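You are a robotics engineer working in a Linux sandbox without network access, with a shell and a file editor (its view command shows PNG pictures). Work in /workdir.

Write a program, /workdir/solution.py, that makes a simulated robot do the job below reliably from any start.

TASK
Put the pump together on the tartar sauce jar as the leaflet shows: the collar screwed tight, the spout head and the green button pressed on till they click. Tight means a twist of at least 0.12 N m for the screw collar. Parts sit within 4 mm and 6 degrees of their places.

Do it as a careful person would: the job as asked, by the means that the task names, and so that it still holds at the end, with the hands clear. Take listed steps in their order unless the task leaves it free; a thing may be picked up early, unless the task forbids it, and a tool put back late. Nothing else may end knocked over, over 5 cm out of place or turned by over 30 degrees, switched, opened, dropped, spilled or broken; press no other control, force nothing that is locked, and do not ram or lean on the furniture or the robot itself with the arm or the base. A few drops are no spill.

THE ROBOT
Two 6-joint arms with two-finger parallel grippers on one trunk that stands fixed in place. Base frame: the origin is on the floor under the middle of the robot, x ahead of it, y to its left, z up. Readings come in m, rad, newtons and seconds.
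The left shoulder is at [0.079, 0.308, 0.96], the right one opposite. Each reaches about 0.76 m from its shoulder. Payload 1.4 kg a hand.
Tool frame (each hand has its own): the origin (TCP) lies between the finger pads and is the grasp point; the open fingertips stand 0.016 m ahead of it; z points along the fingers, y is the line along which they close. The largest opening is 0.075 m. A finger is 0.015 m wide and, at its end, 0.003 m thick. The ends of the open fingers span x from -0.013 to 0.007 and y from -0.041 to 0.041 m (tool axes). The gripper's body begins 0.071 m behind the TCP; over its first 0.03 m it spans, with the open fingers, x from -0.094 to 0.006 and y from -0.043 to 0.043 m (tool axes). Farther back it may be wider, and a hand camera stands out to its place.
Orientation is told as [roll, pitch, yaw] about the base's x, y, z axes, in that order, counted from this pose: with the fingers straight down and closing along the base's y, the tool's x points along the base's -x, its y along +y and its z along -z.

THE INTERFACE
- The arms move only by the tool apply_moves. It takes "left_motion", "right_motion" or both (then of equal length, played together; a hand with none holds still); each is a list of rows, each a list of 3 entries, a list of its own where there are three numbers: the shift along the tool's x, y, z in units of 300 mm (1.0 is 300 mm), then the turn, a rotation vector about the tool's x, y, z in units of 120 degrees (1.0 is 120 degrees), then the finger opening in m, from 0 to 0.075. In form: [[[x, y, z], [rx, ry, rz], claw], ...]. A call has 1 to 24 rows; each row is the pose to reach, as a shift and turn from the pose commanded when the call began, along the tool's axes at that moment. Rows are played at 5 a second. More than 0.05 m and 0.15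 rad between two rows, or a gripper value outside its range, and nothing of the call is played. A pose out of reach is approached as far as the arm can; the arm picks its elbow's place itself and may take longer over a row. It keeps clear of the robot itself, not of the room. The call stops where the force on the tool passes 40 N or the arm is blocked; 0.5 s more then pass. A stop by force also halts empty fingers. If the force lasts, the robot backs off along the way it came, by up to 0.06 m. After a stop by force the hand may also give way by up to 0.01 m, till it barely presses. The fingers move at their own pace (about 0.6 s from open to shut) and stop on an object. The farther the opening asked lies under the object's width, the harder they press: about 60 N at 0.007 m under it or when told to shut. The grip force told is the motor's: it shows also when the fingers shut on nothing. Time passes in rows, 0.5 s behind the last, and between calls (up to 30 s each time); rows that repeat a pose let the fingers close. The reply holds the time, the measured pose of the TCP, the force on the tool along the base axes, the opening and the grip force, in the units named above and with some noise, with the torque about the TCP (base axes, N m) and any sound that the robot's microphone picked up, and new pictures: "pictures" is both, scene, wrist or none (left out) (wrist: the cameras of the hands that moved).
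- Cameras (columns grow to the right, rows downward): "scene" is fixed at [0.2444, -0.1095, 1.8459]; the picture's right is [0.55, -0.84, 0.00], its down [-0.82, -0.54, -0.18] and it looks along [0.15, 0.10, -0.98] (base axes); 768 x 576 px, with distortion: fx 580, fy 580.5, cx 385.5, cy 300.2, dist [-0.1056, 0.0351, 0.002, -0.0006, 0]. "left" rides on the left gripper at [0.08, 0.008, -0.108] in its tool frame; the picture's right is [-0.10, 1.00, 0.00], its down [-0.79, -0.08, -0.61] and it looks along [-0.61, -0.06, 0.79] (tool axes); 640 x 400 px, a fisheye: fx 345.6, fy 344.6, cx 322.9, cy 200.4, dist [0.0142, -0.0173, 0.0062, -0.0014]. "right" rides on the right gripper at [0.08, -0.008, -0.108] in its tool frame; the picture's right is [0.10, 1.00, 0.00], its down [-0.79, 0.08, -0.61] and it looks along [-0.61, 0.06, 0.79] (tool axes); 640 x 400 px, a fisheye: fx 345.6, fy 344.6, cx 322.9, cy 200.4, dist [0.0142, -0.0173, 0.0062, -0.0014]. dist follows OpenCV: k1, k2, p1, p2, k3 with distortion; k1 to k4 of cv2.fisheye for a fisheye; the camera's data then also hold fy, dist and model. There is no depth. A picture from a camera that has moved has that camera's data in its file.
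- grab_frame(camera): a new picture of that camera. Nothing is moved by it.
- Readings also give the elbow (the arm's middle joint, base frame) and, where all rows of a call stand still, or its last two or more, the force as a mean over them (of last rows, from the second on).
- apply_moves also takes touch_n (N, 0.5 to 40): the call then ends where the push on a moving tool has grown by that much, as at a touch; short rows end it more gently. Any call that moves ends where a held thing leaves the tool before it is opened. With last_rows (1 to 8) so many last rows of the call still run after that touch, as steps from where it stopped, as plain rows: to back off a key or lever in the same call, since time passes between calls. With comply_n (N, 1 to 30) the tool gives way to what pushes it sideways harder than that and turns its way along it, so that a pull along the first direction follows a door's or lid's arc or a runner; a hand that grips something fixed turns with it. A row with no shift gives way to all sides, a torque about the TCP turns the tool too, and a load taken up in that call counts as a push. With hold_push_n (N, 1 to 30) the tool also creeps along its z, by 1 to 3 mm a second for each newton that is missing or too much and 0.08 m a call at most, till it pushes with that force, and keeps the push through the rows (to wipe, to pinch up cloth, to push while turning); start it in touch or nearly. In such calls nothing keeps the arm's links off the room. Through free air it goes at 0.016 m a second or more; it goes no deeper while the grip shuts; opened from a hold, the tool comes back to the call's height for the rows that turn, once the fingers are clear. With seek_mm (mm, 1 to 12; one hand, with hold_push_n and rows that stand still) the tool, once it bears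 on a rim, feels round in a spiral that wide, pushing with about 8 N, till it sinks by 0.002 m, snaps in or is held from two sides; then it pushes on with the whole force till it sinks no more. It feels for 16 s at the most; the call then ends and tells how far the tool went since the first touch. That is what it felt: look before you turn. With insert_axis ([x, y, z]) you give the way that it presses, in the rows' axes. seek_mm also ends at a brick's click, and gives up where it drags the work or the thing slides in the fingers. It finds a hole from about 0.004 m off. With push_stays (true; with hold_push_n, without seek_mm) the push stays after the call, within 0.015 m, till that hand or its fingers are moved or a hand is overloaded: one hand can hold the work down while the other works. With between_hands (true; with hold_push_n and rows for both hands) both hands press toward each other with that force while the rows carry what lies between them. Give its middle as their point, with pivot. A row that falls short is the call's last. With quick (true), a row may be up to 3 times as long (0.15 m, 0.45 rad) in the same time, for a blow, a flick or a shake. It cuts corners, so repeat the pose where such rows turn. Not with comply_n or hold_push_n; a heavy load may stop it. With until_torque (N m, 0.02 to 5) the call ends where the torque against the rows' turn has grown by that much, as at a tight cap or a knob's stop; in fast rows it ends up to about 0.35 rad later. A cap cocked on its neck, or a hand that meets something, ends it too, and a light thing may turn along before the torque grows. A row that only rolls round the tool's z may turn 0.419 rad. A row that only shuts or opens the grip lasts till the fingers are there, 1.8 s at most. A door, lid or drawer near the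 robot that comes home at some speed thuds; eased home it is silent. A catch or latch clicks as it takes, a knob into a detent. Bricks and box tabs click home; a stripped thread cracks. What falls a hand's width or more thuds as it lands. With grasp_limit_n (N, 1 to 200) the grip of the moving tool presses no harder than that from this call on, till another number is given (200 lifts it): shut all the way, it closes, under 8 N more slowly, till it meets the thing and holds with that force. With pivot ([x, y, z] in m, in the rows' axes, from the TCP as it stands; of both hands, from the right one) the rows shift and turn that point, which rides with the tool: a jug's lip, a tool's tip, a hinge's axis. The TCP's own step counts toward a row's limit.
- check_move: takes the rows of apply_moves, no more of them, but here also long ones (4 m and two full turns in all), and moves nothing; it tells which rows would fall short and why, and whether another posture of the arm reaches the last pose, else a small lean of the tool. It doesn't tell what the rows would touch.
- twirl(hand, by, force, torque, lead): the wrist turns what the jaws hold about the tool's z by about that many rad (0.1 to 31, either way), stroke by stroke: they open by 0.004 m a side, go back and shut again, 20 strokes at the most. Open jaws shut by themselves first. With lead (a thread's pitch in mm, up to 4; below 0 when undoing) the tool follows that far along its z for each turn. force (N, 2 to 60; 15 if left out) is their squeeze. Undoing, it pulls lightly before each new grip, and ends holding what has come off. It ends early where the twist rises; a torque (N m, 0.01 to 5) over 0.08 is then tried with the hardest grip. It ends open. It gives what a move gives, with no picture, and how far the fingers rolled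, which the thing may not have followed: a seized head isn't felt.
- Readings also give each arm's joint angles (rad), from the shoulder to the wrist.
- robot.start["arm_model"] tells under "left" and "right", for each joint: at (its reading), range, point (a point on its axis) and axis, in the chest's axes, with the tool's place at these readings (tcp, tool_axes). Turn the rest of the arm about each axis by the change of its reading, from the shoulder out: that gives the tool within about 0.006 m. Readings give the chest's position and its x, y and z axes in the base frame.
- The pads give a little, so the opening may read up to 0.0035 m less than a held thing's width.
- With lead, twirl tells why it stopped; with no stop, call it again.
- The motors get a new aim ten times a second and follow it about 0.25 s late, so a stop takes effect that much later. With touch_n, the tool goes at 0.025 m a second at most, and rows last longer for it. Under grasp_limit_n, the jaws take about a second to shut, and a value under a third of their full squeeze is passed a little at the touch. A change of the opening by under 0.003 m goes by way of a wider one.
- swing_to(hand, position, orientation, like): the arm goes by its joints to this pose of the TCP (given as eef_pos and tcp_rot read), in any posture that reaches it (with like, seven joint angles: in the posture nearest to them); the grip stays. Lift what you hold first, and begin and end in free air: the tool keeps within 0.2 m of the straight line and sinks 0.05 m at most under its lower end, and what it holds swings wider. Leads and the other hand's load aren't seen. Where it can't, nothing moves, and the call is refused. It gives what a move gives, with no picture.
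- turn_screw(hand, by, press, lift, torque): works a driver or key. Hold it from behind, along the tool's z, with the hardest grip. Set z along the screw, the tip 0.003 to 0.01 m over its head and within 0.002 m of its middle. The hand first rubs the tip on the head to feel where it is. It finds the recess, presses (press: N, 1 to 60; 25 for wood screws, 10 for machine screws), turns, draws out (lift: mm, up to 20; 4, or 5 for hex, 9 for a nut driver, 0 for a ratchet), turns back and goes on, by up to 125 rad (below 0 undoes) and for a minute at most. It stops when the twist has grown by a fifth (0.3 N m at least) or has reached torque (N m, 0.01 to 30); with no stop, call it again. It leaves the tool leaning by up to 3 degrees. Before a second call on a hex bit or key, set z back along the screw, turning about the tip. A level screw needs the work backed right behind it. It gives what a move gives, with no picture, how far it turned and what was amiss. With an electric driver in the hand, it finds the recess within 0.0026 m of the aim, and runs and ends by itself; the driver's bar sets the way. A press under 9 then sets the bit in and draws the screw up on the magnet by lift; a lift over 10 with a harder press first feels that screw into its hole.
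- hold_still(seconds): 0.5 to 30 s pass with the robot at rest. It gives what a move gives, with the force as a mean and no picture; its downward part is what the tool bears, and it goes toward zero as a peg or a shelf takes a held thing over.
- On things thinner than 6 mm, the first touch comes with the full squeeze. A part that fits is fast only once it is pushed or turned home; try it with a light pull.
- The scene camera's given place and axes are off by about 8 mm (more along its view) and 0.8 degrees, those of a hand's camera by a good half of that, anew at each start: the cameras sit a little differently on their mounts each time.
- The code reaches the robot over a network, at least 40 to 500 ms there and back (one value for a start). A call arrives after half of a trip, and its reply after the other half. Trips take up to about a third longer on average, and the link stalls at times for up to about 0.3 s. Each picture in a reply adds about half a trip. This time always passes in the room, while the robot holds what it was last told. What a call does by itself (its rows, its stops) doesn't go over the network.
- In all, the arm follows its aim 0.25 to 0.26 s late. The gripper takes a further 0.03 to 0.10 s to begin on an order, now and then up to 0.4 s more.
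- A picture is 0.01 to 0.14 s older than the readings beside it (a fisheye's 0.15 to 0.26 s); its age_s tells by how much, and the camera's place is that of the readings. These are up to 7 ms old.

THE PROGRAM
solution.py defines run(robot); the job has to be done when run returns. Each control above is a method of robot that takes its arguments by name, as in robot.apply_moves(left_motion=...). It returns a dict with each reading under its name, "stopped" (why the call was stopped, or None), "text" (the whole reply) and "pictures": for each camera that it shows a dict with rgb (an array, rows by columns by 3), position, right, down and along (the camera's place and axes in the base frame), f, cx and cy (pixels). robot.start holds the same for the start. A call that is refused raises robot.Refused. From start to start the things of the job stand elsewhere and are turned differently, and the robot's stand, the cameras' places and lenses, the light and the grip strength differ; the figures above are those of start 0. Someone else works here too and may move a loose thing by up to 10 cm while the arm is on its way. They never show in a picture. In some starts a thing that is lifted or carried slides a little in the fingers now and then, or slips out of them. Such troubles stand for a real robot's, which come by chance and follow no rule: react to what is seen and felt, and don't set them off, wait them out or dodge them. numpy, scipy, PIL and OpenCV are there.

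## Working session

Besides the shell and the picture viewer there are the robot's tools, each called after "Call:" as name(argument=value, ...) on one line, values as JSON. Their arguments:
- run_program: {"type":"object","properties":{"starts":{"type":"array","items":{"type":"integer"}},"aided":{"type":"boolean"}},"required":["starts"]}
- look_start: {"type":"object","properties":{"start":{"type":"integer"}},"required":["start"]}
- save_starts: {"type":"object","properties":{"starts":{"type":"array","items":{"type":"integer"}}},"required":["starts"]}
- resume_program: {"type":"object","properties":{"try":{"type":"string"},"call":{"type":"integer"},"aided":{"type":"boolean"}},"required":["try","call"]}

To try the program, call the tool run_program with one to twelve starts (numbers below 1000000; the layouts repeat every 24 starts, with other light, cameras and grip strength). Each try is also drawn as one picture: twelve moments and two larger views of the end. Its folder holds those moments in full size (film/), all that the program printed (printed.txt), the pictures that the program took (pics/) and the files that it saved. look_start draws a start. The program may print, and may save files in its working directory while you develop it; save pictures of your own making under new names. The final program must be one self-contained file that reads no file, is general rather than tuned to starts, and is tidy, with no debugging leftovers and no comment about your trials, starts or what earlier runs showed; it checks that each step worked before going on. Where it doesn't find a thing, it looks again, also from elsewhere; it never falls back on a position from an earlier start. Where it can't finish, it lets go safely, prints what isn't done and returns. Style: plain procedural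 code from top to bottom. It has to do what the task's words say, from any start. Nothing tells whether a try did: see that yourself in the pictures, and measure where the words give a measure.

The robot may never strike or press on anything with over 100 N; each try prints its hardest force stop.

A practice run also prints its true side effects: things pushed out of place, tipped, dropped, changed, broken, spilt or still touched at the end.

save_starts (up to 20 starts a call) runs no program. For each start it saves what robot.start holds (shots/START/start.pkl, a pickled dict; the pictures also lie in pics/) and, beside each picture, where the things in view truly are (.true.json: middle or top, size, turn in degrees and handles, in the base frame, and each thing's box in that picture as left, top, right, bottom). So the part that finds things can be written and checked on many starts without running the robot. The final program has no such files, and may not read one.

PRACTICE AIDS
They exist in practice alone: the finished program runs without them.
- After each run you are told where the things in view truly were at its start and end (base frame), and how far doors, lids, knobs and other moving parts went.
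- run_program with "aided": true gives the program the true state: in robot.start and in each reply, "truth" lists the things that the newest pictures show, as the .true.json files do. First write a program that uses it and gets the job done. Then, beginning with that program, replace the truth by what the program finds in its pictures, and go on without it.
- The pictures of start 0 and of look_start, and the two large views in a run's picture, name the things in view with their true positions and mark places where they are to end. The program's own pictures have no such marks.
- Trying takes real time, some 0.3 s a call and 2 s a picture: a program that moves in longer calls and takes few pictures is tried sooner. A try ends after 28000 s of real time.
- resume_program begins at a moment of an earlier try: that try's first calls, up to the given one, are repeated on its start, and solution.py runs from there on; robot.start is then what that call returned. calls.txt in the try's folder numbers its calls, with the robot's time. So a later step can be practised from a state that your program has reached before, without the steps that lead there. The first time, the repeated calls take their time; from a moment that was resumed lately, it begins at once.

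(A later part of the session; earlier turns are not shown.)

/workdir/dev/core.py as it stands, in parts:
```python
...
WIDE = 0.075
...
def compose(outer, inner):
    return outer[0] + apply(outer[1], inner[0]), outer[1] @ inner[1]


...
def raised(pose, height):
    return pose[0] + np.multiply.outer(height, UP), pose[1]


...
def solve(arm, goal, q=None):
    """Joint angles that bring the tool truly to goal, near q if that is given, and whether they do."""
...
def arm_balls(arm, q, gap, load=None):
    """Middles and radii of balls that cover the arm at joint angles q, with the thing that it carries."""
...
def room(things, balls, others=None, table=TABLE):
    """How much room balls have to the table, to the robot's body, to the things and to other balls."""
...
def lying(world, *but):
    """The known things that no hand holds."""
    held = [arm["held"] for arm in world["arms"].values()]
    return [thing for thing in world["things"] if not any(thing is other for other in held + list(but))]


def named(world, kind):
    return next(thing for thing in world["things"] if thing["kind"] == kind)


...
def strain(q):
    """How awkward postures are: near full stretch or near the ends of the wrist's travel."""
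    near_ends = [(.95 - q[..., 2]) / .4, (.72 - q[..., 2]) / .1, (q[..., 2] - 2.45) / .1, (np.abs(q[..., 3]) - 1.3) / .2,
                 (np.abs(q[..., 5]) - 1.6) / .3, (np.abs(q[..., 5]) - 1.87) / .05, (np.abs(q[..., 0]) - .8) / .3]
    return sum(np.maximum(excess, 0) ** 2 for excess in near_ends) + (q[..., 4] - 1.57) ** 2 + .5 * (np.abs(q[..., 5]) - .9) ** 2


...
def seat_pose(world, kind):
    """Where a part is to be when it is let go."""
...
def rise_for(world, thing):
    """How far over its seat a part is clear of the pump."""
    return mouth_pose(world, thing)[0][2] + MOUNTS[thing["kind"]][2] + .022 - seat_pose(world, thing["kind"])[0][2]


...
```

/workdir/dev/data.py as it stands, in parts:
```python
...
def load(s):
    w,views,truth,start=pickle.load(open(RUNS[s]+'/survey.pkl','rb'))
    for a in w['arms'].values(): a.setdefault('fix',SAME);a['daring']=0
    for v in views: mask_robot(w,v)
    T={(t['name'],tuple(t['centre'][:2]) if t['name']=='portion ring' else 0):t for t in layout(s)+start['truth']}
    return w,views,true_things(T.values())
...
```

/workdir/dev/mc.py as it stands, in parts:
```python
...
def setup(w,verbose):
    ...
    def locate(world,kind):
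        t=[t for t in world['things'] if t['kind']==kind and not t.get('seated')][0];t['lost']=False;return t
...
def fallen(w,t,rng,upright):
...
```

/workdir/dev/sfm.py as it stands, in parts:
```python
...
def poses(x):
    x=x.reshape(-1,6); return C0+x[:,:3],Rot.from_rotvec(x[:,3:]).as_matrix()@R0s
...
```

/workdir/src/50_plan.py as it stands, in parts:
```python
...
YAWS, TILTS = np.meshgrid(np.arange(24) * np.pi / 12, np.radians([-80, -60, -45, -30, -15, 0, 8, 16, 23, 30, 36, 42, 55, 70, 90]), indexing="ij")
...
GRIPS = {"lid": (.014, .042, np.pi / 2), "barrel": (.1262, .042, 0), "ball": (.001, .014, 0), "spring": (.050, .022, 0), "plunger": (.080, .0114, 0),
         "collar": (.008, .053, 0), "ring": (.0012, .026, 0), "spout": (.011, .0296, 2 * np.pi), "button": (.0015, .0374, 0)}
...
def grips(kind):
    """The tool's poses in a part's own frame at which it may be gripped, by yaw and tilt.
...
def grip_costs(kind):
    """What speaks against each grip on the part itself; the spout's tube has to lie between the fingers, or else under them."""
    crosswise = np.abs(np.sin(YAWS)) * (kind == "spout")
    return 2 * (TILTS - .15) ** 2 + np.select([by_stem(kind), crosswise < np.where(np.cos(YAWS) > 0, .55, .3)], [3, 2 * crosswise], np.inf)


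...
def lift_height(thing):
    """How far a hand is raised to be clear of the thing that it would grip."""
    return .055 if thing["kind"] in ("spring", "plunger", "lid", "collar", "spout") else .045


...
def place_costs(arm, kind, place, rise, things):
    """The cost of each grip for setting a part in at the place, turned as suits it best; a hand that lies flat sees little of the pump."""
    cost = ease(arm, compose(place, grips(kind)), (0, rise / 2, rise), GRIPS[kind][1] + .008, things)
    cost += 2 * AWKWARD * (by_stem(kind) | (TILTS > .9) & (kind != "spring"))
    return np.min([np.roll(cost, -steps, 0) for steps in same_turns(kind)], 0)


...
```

```bash
cd /workdir/dev; cat > mcd.py <<'E'
from mc import *
kind=sys.argv[1]
before={'lid':'drawing','barrel':'the_lid_in','ball':'the_barrel_in','spring':'the_ball_in','plunger':'the_spring_in','collar':'the_plunger_in','ring':'screwing','spout':'the_ring_in','button':'the_spout_in'}[kind]
for n in map(int,[a for a in sys.argv[2:] if a[0]!='-']):
    s=60+n%12;fs=sorted(glob.glob(f'/workdir/runs/030_start{s}/cp*{before}*.pkl'))
    w=pickle.load(open(fs[-1],'rb'));log=setup(w,0);t=core.locate(w,kind);fallen(w,t,np.random.default_rng(n),'-u' in sys.argv)
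    things=lying(w,t);poses=compose(t['pose'],grips(kind))
    print(kind,n,'foot',t['pose'][0],'axis',t['pose'][1][:,2],'jar',named(w,'jar')['pose'][0])
    for name,arm in w['arms'].items():
        arm['daring']=2
        cost=grip_costs(kind)+40*poses[1][...,2,1]**2
        on=place_costs(arm,kind,seat_pose(w,kind),rise_for(w,t),things)
        out=[]
        for i,k in np.argwhere((np.abs(poses[1][...,2,1])<.14)&(poses[1][...,2,2]<-.3)&np.isfinite(cost)):
            P=poses[0][i,k],poses[1][i,k];q,r=solve(arm,P);q2,r2=solve(arm,raised(P,lift_height(t)),q)
            why='reach' if not r else 'reach2' if not r2 else ''
            if why: why+='(%s)'%','.join(str(j) for j in range(6) if min((q if not r else q2)[j]-arm['range'][j,0],arm['range'][j,1]-(q if not r else q2)[j])<.13 or j==2 and q2[2]<.4)
            else:
                B=arm_balls(arm,q,min(GRIPS[kind][1]+.014,WIDE));rs={o['kind']:room([o],B,None,-9) for o in things};rs['table']=room([],B)
                why=','.join('%s%.0f'%(a,b*1e3) for a,b in rs.items() if b<-.0005) or 'ok%.1f'%strain(q)
            out.append('%d/%d:%s on%.1f'%(np.degrees(YAWS[i,k]),round(np.degrees(TILTS[i,k])),why,on[i,k]))
        print('  ',name,' | '.join(out))
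E
timeout 200 python3 mcd.py plunger 0 1 2 7 10 11;timeout 200 python3 mcd.py spring 1 3 6; timeout 200 python3 mcd.py barrel 0 5 8 10 11; timeout 200 python3 mcd.py spout 2 4 9 10
```

```text
plunger 0 foot [0.51 0.11 0.75] axis [ 0.9  -0.44 -0.06] jar [0.45 0.06 0.74]
   left 0/23:reach(2,3) on0.2 | 0/30:reach(2,3) on0.1 | 0/36:reach(2,3) on0.2 | 0/42:reach(2,3) on0.2 | 0/55:reach(2,3) on12.3 | 0/70:reach(2,3) on12.4 | 0/90:reach() on13.2 | 180/-80:reach(3,5) on3.2 | 180/-60:reach(5) on1.4 | 180/-45:reach(2,3,5) on1.1 | 180/-30:reach(2,3,5) on1.0
   right 0/23:reach(2,3) oninf | 0/30:reach(2,3) on11.6 | 0/36:reach(2,3) on0.3 | 0/42:reach(2,3) on0.3 | 0/55:reach(2,3) on12.3 | 0/70:reach() on12.4 | 0/90:reach() on12.4 | 180/-80:reach(5) on3.6 | 180/-60:reach(2,3,5) on1.9 | 180/-45:reach(2,3,5) on9.2 | 180/-30:reach(2,3,5) oninf
plunger 1 foot [ 0.47 -0.06  0.75] axis [ 0.98  0.19 -0.06] jar [0.42 0.03 0.74]
   left 0/23:reach(2,3) on0.1 | 0/30:reach(2,3) on0.1 | 0/36:reach(2,3) on0.2 | 0/42:reach(2,3) on0.2 | 0/55:reach(2,3) on12.3 | 0/70:reach(2,3) on12.3 | 0/90:reach() on13.4 | 180/-80:reach(2,3,5) on2.2 | 180/-60:reach(2,3,5) on1.3 | 180/-45:reach(2,3,5) on0.9 | 180/-30:reach(2,3,5) on0.8
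   right 0/23:reach(2,3) on9.8 | 0/30:reach(2,3) on0.2 | 0/36:reach(2,3) on0.2 | 0/42:reach(2,3) on0.2 | 0/55:reach(2,3) on12.3 | 0/70:reach(2,3) on12.4 | 0/90:reach(2) on12.5 | 180/-80:reach(2,3,5) on3.9 | 180/-60:reach(5) on1.7 | 180/-45:reach(2,3,5) on1.2 | 180/-30:reach(2,3,5) on1.4
plunger 2 foot [ 0.54 -0.2   0.75] axis [ 0.74  0.67 -0.06] jar [ 0.46 -0.11  0.74]
   left 0/23:reach() oninf | 0/30:reach() oninf | 0/36:reach() oninf | 0/42:reach() on0.4 | 0/55:reach() on12.3 | 0/70:reach() on12.4 | 0/90:reach() on12.4 | 180/-80:reach() oninf | 180/-60:reach(2) on7.5 | 180/-45:reach(2,3) oninf | 180/-30:reach(2,3) oninf
   right 0/23:reach(2,3) on0.1 | 0/30:reach(2,3) on0.1 | 0/36:reach(2,3) on0.2 | 0/42:reach(2,3) on0.2 | 0/55:reach(2,3) on12.3 | 0/70:reach(2,3) on12.4 | 0/90:reach() on13.4 | 180/-80:reach(2,3,5) on2.1 | 180/-60:reach(5) on1.3 | 180/-45:reach(2,3,5) on0.9 | 180/-30:reach(2,3,5) on0.9
plunger 7 foot [ 0.53 -0.1   0.76] axis [ 0.97  0.25 -0.06] jar [0.46 0.09 0.74]
   left 0/23:reach(2,3) on0.2 | 0/30:reach(2,3) on0.1 | 0/36:reach(2,3) on0.2 | 0/42:reach(2,3) on0.2 | 0/55:reach(2,3) on12.3 | 0/70:reach(2,3) on12.4 | 0/90:reach() on13.6 | 180/-80:reach(2,5) oninf | 180/-60:reach(2,3,5) on1.9 | 180/-45:reach(2,3,5) on1.4 | 180/-30:reach(2,3,5) on1.3
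   right 0/23:reach(2,3) oninf | 0/30:reach(2,3) oninf | 0/36:reach(2,3) on16.0 | 0/42:reach(2,3) on0.3 | 0/55:reach(2,3) on12.3 | 0/70:reach(2,3) on12.4 | 0/90:reach(2) on12.4 | 180/-80:reach(2,3,5) oninf | 180/-60:reach(5) on6.5 | 180/-45:reach(2,3,5) on10.7 | 180/-30:reach(2,3,5) oninf
plunger 10 foot [ 0.53 -0.14  0.75] axis [ 0.91  0.4  -0.06] jar [0.42 0.02 0.74]
   left 0/23:reach(2,3) on0.2 | 0/30:reach(2,3) on0.1 | 0/36:reach(2,3) on0.2 | 0/42:reach(2,3) on0.2 | 0/55:reach(2,3) on12.3 | 0/70:reach() on12.3 | 0/90:reach() on13.4 | 180/-80:reach(5) on2.1 | 180/-60:reach(2,3,5) on1.3 | 180/-45:reach(2,3,5) on0.9 | 180/-30:reach(2,3,5) on1.3
   right 0/23:reach(2,3) on2.3 | 0/30:reach(2,3) on0.2 | 0/36:reach(2,3) on0.2 | 0/42:reach(2,3) on0.2 | 0/55:reach(2,3) on12.3 | 0/70:reach(2,3) on12.4 | 0/90:reach() on12.6 | 180/-80:reach(3,5) oninf | 180/-60:reach(5) on2.1 | 180/-45:reach(2,3,5) on1.6 | 180/-30:reach(2,3,5) on1.8
plunger 11 foot [ 0.6  -0.15  0.75] axis [ 0.51  0.86 -0.06] jar [ 0.45 -0.06  0.74]
   left 0/23:reach() oninf | 0/30:reach() oninf | 0/36:reach() on0.4 | 0/42:reach() on0.2 | 0/55:reach() on12.3 | 0/70:reach() on12.3 | 0/90:reach() on12.4 | 180/-80:reach() on3.1 | 180/-60:reach() on1.6 | 180/-45:reach() oninf | 180/-30:reach() oninf
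   right 0/23:reach(2,3) on0.1 | 0/30:reach(2,3) on0.1 | 0/36:reach(2,3) on0.2 | 0/42:reach(2,3) on0.2 | 0/55:reach(2,3) on12.3 | 0/70:reach(2,3) on12.3 | 0/90:reach() on13.2 | 180/-80:reach(2,3,5) on2.2 | 180/-60:reach(2,3,5) on1.3 | 180/-45:reach(2,3,5) on1.0 | 180/-30:reach(2,3,5) on0.9
spring 1 foot [0.52 0.12 0.75] axis [-0.41 -0.91  0.  ] jar [0.42 0.03 0.74]
   left 0/23:reach(2,3) on0.1 | 0/30:reach(3) on0.1 | 0/36:reach() on0.2 | 0/42:reach() on0.2 | 0/55:reach() on0.3 | 0/70:jar-15,lid-9,barrel-2 on0.4 | 0/90:jar-11,lid-11,barrel-2 on1.5 | 180/-80:jar-11,lid-10 on2.4 | 180/-60:jar-15,lid-10,barrel-2 on1.4 | 180/-45:reach(2,3) on0.9 | 180/-30:reach(3,5) on0.7
   right 0/23:reach(5) on0.4 | 0/30:reach(5) on0.1 | 0/36:reach(5) on0.2 | 0/42:reach(5) on0.2 | 0/55:reach(5) on0.3 | 0/70:reach(5) on0.4 | 0/90:reach(5) on0.8 | 180/-80:reach(2) on7.6 | 180/-60:jar-15,lid-10,barrel-2 on1.6 | 180/-45:jar-15,lid-8,barrel-2 on1.2 | 180/-30:jar-15,lid-8,barrel-2,table-23 on1.0
spring 3 foot [0.48 0.05 0.75] axis [-0.44  0.9  -0.  ] jar [0.41 0.02 0.74]
   left 0/23:reach(5) on0.1 | 0/30:reach(5) on0.1 | 0/36:reach(5) on0.2 | 0/42:reach(5) on0.2 | 0/55:reach(5) on0.3 | 0/70:reach(5) on0.4 | 0/90:reach(5) on1.8 | 180/-80:jar-11,lid-9 oninf | 180/-60:jar-11,lid-6 on1.9 | 180/-45:jar-3,lid-2 on1.4 | 180/-30:pump board-17,jar-4,table-23 on0.9
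   right 0/23:reach(2,3) on0.1 | 0/30:reach(2,3) on0.1 | 0/36:reach(2,3) on0.2 | 0/42:reach(2,3) on0.3 | 0/55:reach(2,3) on0.3 | 0/70:reach(2,3) on0.4 | 0/90:reach(2) on1.1 | 180/-80:reach(5) on2.8 | 180/-60:reach(2,3,5) on1.6 | 180/-45:reach(5) on1.2 | 180/-30:reach(5) on1.3
spring 6 foot [0.38 0.09 0.75] axis [-0.95  0.33 -0.  ] jar [ 0.41 -0.    0.74]
   left 0/23:reach(3,5) on0.1 | 0/30:reach(3,5) on0.1 | 0/36:reach(3,5) on0.2 | 0/42:reach(5) on0.2 | 0/55:reach(5) on0.3 | 0/70:reach(5) on0.4 | 0/90:reach(5) on1.1 | 180/-80:pump board-2,jar-7,lid-2 oninf | 180/-60:leaflet-21,pump board-21,spout board-21,jar-21,lid-21,ring-21,button-21,spout-21,barrel-21,plunger-21,collar-21,ball-21,table-21 on1.2 | 180/-45:leaflet-32,pump board-32,spout board-32,jar-32,lid-32,ring-32,button-32,spout-32,barrel-32,plunger-32,collar-32,ball-32,table-32 on0.8 | 180/-30:leaflet-33,pump board-33,spout board-33,jar-33,lid-33,ring-33,button-33,spout-33,barrel-33,plunger-33,collar-33,ball-33,table-33 on1.0
   right 0/23:leaflet-57,pump board-57,spout board-57,jar-57,lid-57,ring-57,button-57,spout-57,barrel-57,plunger-57,collar-57,ball-57,table-57 on0.1 | 0/30:leaflet-53,pump board-53,spout board-53,jar-53,lid-53,ring-53,button-53,spout-53,barrel-53,plunger-53,collar-53,ball-53,table-53 on0.1 | 0/36:leaflet-46,pump board-46,spout board-46,jar-46,lid-46,ring-46,button-46,spout-46,barrel-46,plunger-46,collar-46,ball-46,table-46 on0.2 | 0/42:leaflet-38,pump board-38,spout board-38,jar-38,lid-38,ring-38,button-38,spout-38,barrel-38,plunger-38,collar-38,ball-38,table-38 on0.2 | 0/55:leaflet-36,pump board-36,spout board-36,jar-36,lid-36,ring-36,button-36,spout-36,barrel-36,plunger-36,collar-36,ball-36,table-36 on0.3 | 0/70:leaflet-5,pump board-5,spout board-5,jar-5,lid-5,ring-5,button-5,spout-5,barrel-5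,plunger-5,collar-5,ball-5,table-5 on0.3 | 0/90:pump board-2 on0.8 | 180/-80:pump board-2,jar-7,lid-2 on2.0 | 180/-60:leaflet-21,pump board-21,spout board-21,jar-21,lid-21,ring-21,button-21,spout-21,barrel-21,plunger-21,collar-21,ball-21,table-21 on1.3 | 180/-45:leaflet-32,pump board-32,spout board-32,jar-32,lid-32,ring-32,button-32,spout-32,barrel-32,plunger-32,collar-32,ball-32,table-32 on0.9 | 180/-30:leaflet-33,pump board-33,spout board-33,jar-33,lid-33,ring-33,button-33,spout-33,barrel-33,plunger-33,collar-33,ball-33,table-33 on0.9
barrel 0 foot [0.47 0.28 0.76] axis [-0.98  0.18  0.05] jar [0.45 0.06 0.74]
   left 0/16:reach(2,3,5) oninf | 0/23:reach(2,3,5) on2.2 | 0/30:reach(2,3,5) on0.2 | 0/36:reach(2,3,5) on0.2 | 0/42:reach(2,5) on0.2 | 0/55:reach(2,5) on12.3 | 0/70:reach(5) on12.4 | 0/90:reach(5) on13.8 | 180/-80:pump board-5 oninf | 180/-60:leaflet-5,pump board-5,spout board-5,jar-5,lid-5,ring-5,button-5,spout-5,spring-5,plunger-5,collar-5,ball-5,table-5 on1.7 | 180/-45:leaflet-19,pump board-19,spout board-19,jar-19,lid-19,ring-19,button-19,spout-19,spring-19,plunger-19,collar-19,ball-19,table-19 on1.2 | 180/-30:reach(2,3) on5.1 | 180/-15:reach(2,3) oninf
   right 0/16:reach(2) oninf | 0/23:reach(2) oninf | 0/30:reach(2) oninf | 0/36:reach() on6.5 | 0/42:reach() on0.3 | 0/55:reach() on12.3 | 0/70:reach() on12.4 | 0/90:reach() on12.7 | 180/-80:reach() oninf | 180/-60:reach() on2.2 | 180/-45:reach(2) on10.5 | 180/-30:reach(2) oninf | 180/-15:reach(2) oninf
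barrel 5 foot [0.52 0.08 0.76] axis [ 0.77 -0.63  0.05] jar [0.41 0.02 0.74]
   left 0/16:reach(2) oninf | 0/23:reach(2) on0.5 | 0/30:reach(2) on0.1 | 0/36:reach(2) on0.2 | 0/42:reach(2) on0.2 | 0/55:reach(2) on12.3 | 0/70:reach(2) on12.5 | 0/90:reach() on14.6 | 180/-80:reach(2,5) oninf | 180/-60:reach(2,5) on1.4 | 180/-45:reach(2,5) on1.0 | 180/-30:reach(2,5) on7.6 | 180/-15:reach(2,5) oninf
   right 0/16:reach(2,3) oninf | 0/23:reach(2,3) oninf | 0/30:reach(2,3) on0.5 | 0/36:reach(2,3) on0.2 | 0/42:reach(2,3) on0.2 | 0/55:reach(2,3) on12.3 | 0/70:reach() on12.4 | 0/90:reach() on13.1 | 180/-80:reach() oninf | 180/-60:reach(2,3,5) on2.1 | 180/-45:reach(2,3,5) on1.6 | 180/-30:reach(2,3,5) on3.4 | 180/-15:reach(2,3,5) oninf
barrel 8 foot [0.42 0.16 0.76] axis [-0.98 -0.21  0.05] jar [0.45 0.03 0.74]
   left 0/16:leaflet-70,pump board-70,spout board-70,jar-70,lid-70,ring-70,button-70,spout-70,spring-70,plunger-70,collar-70,ball-70,table-70 oninf | 0/23:leaflet-70,pump board-70,spout board-70,jar-70,lid-70,ring-70,button-70,spout-70,spring-70,plunger-70,collar-70,ball-70,table-70 oninf | 0/30:leaflet-70,pump board-70,spout board-70,jar-70,lid-70,ring-70,button-70,spout-70,spring-70,plunger-70,collar-70,ball-70,table-70 on0.3 | 0/36:leaflet-64,pump board-64,spout board-64,jar-64,lid-64,ring-64,button-64,spout-64,spring-64,plunger-64,collar-64,ball-64,table-64 on0.2 | 0/42:leaflet-47,pump board-47,spout board-47,jar-47,lid-47,ring-47,button-47,spout-47,spring-47,plunger-47,collar-47,ball-47,table-47 on0.2 | 0/55:leaflet-36,pump board-36,spout board-36,jar-36,lid-36,ring-36,button-36,spout-36,spring-36,plunger-36,collar-36,ball-36,table-36 on12.3 | 0/70:leaflet-32,pump board-32,spout board-32,jar-32,lid-32,ring-32,button-32,spout-32,spring-32,plunger-32,collar-32,ball-32,table-32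 on12.4 | 0/90:reach(5) on13.4 | 180/-80:leaflet-4,pump board-4,spout board-4,jar-4,lid-4,ring-4,button-4,spout-4,spring-4,plunger-4,collar-4,ball-4,table-4 oninf | 180/-60:leaflet-48,pump board-48,spout board-48,jar-48,lid-48,ring-48,button-48,spout-48,spring-48,plunger-48,collar-48,ball-48,table-48 on1.8 | 180/-45:leaflet-48,pump board-48,spout board-48,jar-48,lid-48,ring-48,button-48,spout-48,spring-48,plunger-48,collar-48,ball-48,table-48 on1.4 | 180/-30:leaflet-48,pump board-48,spout board-48,jar-48,lid-48,ring-48,button-48,spout-48,spring-48,plunger-48,collar-48,ball-48,table-48 on4.1 | 180/-15:leaflet-48,pump board-48,spout board-48,jar-48,lid-48,ring-48,button-48,spout-48,spring-48,plunger-48,collar-48,ball-48,table-48 oninf
   right 0/16:reach(5) oninf | 0/23:reach(5) oninf | 0/30:reach(5) on9.7 | 0/36:reach(5) on0.3 | 0/42:reach(5) on0.2 | 0/55:reach(5) on12.3 | 0/70:reach(5) on12.3 | 0/90:reach(5) on13.1 | 180/-80:leaflet-4,pump board-4,spout board-4,jar-4,lid-4,ring-4,button-4,spout-4,spring-4,plunger-4,collar-4,ball-4,table-4 oninf | 180/-60:leaflet-48,pump board-48,spout board-48,jar-48,lid-48,ring-48,button-48,spout-48,spring-48,plunger-48,collar-48,ball-48,table-48 on2.3 | 180/-45:leaflet-48,pump board-48,spout board-48,jar-48,lid-48,ring-48,button-48,spout-48,spring-48,plunger-48,collar-48,ball-48,table-48 oninf | 180/-30:leaflet-48,pump board-48,spout board-48,jar-48,lid-48,ring-48,button-48,spout-48,spring-48,plunger-48,collar-48,ball-48,table-48 oninf | 180/-15:leaflet-48,pump board-48,spout board-48,jar-48,lid-48,ring-48,button-48,spout-48,spring-48,plunger-48,collar-48,ball-48,table-48 oninf
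barrel 10 foot [0.53 0.06 0.76] axis [0.91 0.4  0.05] jar [0.42 0.02 0.74]
   left 0/16:reach(2,3) oninf | 0/23:reach(2,3) oninf | 0/30:reach(2,3) on0.2 | 0/36:reach(2,3) on0.2 | 0/42:reach(2,3) on0.2 | 0/55:reach(2,3) on12.3 | 0/70:reach(2,3) on12.3 | 0/90:reach() on13.5 | 180/-80:reach(2,5) oninf | 180/-60:reach(2,3,5) on1.4 | 180/-45:reach(2,3,5) on1.5 | 180/-30:reach(2,3,5) on6.4 | 180/-15:reach(2,3,5) oninf
   right 0/16:reach(2,3) oninf | 0/23:reach(2,3) oninf | 0/30:reach(2,3) on0.4 | 0/36:reach(2,3) on0.2 | 0/42:reach(2,3) on0.2 | 0/55:reach(2,3) on12.3 | 0/70:reach() on12.4 | 0/90:reach() on13.5 | 180/-80:reach(2,3,5) oninf | 180/-60:reach(2,3,5) on2.0 | 180/-45:reach(2,3,5) on1.7 | 180/-30:reach(2,3,5) oninf | 180/-15:reach(2,3,5) oninf
barrel 11 foot [0.32 0.06 0.76] axis [ 0.31 -0.95  0.05] jar [ 0.45 -0.06  0.74]
   left 0/16:reach(2,3) oninf | 0/23:reach(2,3) oninf | 0/30:reach(2,3) oninf | 0/36:reach(2,3) on7.8 | 0/42:reach(2,3) on0.3 | 0/55:reach(2,3) on12.3 | 0/70:reach() on12.3 | 0/90:jar-11,lid-5 on12.4 | 180/-80:reach(5) oninf | 180/-60:reach(3,5) on2.0 | 180/-45:reach(2,3,5) oninf | 180/-30:reach(2,3,5) oninf | 180/-15:reach(2,3,5) oninf
   right 0/16:spout board-17,jar-10,table-45 oninf | 0/23:spout board-8,jar-10,table-32 on0.7 | 0/30:spout board-8,jar-10,table-18 on0.1 | 0/36:spout board-6,jar-10,table-6 on0.2 | 0/42:spout board-1,jar-11 on0.2 | 0/55:jar-11,lid-4 on12.3 | 0/70:jar-11,lid-9 on12.4 | 0/90:jar-11,lid-5 on13.9 | 180/-80:jar-11,lid-5 oninf | 180/-60:jar-11,lid-11 on1.5 | 180/-45:jar-11,lid-7 on1.1 | 180/-30:spout board-11,jar-11,lid-7,table-4 oninf | 180/-15:spout board-15,jar-10,lid-4,table-43 oninf
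spout 2 foot [ 0.37 -0.41  0.76] axis [-0.87  0.48 -0.05] jar [ 0.46 -0.11  0.74]
   left 90/-80:reach() oninf | 90/-60:reach(2) oninf | 90/-45:reach(2) oninf | 90/-30:reach(2) oninf | 270/23:reach(1,2,5) oninf | 270/30:reach(2,5) oninf | 270/36:reach(2,5) oninf | 270/42:reach(2,5) on13.5 | 270/55:reach(2,5) on12.3 | 270/70:reach(2,5) on12.4 | 270/90:reach(5) on12.5
   right 90/-80:ok0.2 oninf | 90/-60:ok5.3 oninf | 90/-45:leaflet-10,pump board-10,spout board-10,jar-10,lid-10,ring-10,button-10,spring-10,barrel-10,plunger-10,collar-10,ball-10,table-10 oninf | 90/-30:reach(2,3) oninf | 270/23:reach(2,3,5) oninf | 270/30:reach(2,3,5) oninf | 270/36:reach(2,3,5) oninf | 270/42:reach(2,3,5) oninf | 270/55:reach(2,5) oninf | 270/70:reach(5) oninf | 270/90:reach(5) oninf
spout 4 foot [ 0.46 -0.25  0.76] axis [ 0.52  0.85 -0.05] jar [ 0.45 -0.06  0.74]
   left 90/-80:reach() oninf | 90/-60:reach() oninf | 90/-45:reach(2) oninf | 90/-30:reach(2) oninf | 270/23:reach(2) oninf | 270/30:reach(2) oninf | 270/36:reach(2) oninf | 270/42:reach(2) oninf | 270/55:reach(2) oninf | 270/70:reach(2) oninf | 270/90:reach() oninf
   right 90/-80:reach(5) oninf | 90/-60:reach(3,5) oninf | 90/-45:reach(3,5) oninf | 90/-30:reach(3,5) oninf | 270/23:reach(2,3) oninf | 270/30:reach(2,3) oninf | 270/36:reach(2,3) oninf | 270/42:reach(2,3) oninf | 270/55:reach(2,3) oninf | 270/70:reach(2,3) oninf | 270/90:button-1 oninf
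spout 9 foot [ 0.43 -0.1   0.76] axis [-0.25  0.97 -0.05] jar [0.43 0.02 0.74]
   left 90/-80:jar-26,lid-22,spring-7,barrel-18,plunger-12,collar-15 oninf | 90/-60:jar-25,lid-20,ring-8,spring-7,barrel-18,plunger-21,collar-16 oninf | 90/-45:jar-22,lid-13,ring-46,spring-13,barrel-20,plunger-43,collar-24,ball-6 oninf | 90/-30:jar-15,lid-21,ring-16,spring-13,barrel-26,plunger-14,collar-35,ball-3,table-27 oninf | 270/23:reach(5) oninf | 270/30:reach(5) oninf | 270/36:reach(5) oninf | 270/42:reach(5) oninf | 270/55:reach(5) oninf | 270/70:reach(5) oninf | 270/90:reach(5) oninf
   right 90/-80:jar-27,lid-22,spring-7,barrel-18,plunger-12,collar-15 oninf | 90/-60:reach(5) oninf | 90/-45:reach(3,5) oninf | 90/-30:reach(3,5) oninf | 270/23:reach(3) oninf | 270/30:reach(2,3) oninf | 270/36:reach(2,3) oninf | 270/42:reach(2,3) oninf | 270/55:reach(2,3) oninf | 270/70:jar-19,lid-24,ring-12,spring-12,barrel-18,plunger-12,collar-23,ball-8 oninf | 270/90:jar-15,lid-17,ring-23,spring-12,barrel-21,plunger-24,collar-32,ball-1 oninf
spout 10 foot [ 0.46 -0.13  0.76] axis [ 0.49  0.87 -0.05] jar [0.42 0.02 0.74]
   left 90/23:reach(2) on13.4 | 90/30:reach(2) on12.1 | 90/36:reach(2) on12.2 | 90/42:reach(2) on12.3 | 90/55:reach(2) on12.5 | 90/70:reach(2) on12.9 | 90/90:reach(2) on13.5 | 270/-80:reach(2) oninf | 270/-60:reach(2) oninf | 270/-45:reach2(2) oninf | 270/-30:reach(2) oninf
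   right 90/23:reach(2,3) oninf | 90/30:reach(2,3) on15.7 | 90/36:reach(2,3) on12.3 | 90/42:reach(2,3) on12.3 | 90/55:reach(2,3) on12.7 | 90/70:reach() on13.3 | 90/90:jar-13,lid-6 on14.1 | 270/-80:reach(5) oninf | 270/-60:reach(3,5) oninf | 270/-45:reach(3,5) oninf | 270/-30:reach(2,3,5) oninf
```

```bash
cd /workdir; grep -h "^set down" runs/*/notes.txt | awk '{print $3}' | sort | uniq -c; grep -l "^set down barrel" runs/*/notes.txt; grep -H "^SETBACK" runs/030*/notes.txt runs/022*/notes.txt | cut -c6-120 | sed 's/.notes.txt:SETBACK//' | uniq -c; cat dev/drops.py | head -20
```

```text
      8 ball
     11 barrel
      4 button
      1 collar
      8 lid
      3 ring
      5 spout
      5 spring
runs/016_start13/notes.txt
runs/019_start10/notes.txt
runs/019_start38/notes.txt
runs/019_start4/notes.txt
runs/019_start5/notes.txt
runs/022_start48/notes.txt
runs/022_start54/notes.txt
runs/030_start61/notes.txt
runs/030_start71/notes.txt
      1 030_start61 the barrel slipped out of the fingers 
      1 030_start63 the ring isn't where it was 
      1 030_start63 the ring slipped out of the fingers 
      5 030_start65 there is no way to take the ball to its place 
      2 030_start66 the jar isn't where it was 
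      1 030_start66 the spout can't be brought to its place as it is held 
      1 030_start68 the plunger slipped out of the fingers 
      1 030_start68 the plunger can't be found 
      1 030_start69 the ring isn't where it was 
      1 030_start71 the spout slipped out of the fingers 
      1 022_start48 the lid doesn't go in
      3 022_start48 there is no way to take the ball to its place
      1 022_start49 the jar isn't where it was
      3 022_start49 the left arm had to keep clear of the robot
      1 022_start50 the spout doesn't sit right
      1 022_start50 the jar isn't where it was
      1 022_start50 the left hand met something
      1 022_start51 the ring isn't where it was
      2 022_start51 the button isn't where it was
      1 022_start52 the plunger isn't at its place
      2 022_start52 the plunger can't be found
      1 022_start53 the fingers missed the barrel
      2 022_start53 the barrel isn't where it was
      1 022_start54 the jar isn't where it was
      1 022_start54 the right arm was stopped: stopped in row 19 (right hand): the force on the tool pass
      2 022_start54 the spring doesn't slide down
      1 022_start55 the button isn't where it was
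      1 022_start57 the collar isn't where it was
      2 022_start57 the jar is out of reach
      1 022_start58 the spout doesn't sit right
      1 022_start59 the left arm had to keep clear of the robot
      1 022_start59 the jar isn't where it was
      1 022_start59 the spout slipped out of the fingers
      1 022_start59 the other hand's camera has no view of the work
      1 022_start59 the spout slipped out of the fingers
import os,sys,time
os.environ["OMP_NUM_THREADS"]=os.environ["OPENBLAS_NUM_THREADS"]="1"
from data import *
import core
def cases(kinds,starts=range(72,80)):
    for s in starts:
        w=pickle.load(open(f'/workdir/runs/031_start{s}/cases.pkl','rb'))
        for c in w['cases']:
            if c['kind'] in kinds:
                for v in c['views']: mask_robot(w,v)
                w['things']=[dict(t) for t in c['things']]
                c['t']=min(c['truth'],key=lambda t:norm(np.array(t['centre'][:2])-c['at'][:2])) if c['truth'] else None
                yield s,w,c
if __name__=='__main__':
    log=[];core.note=lambda *a:log.append(a);ims=[]
    for s,w,c in cases(sys.argv[1].split(',')):
        t0=time.process_time();log.clear();k=c['kind']
        miss=find(w,[k],c['views']);t=c['t'];f=w['things'][-1]
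        mid=spot(f['pose'],max(p['high'] for p in SHAPES[k][:3] if p['pose'][1][2,2]>.9)/2)
        print(s,k,t['centre'],t['tilt'],t['yaw'],'MISSING' if miss else ((mid-t['centre'])*1e3).round(),'' if miss else round(np.degrees(lean_of(f['pose'][1])))," ".join("%.0f:%.0f@%d"%(a*100,b*100,l) for a,b,l in log[-1][2]),'%.1fs'%(time.process_time()-t0))
```

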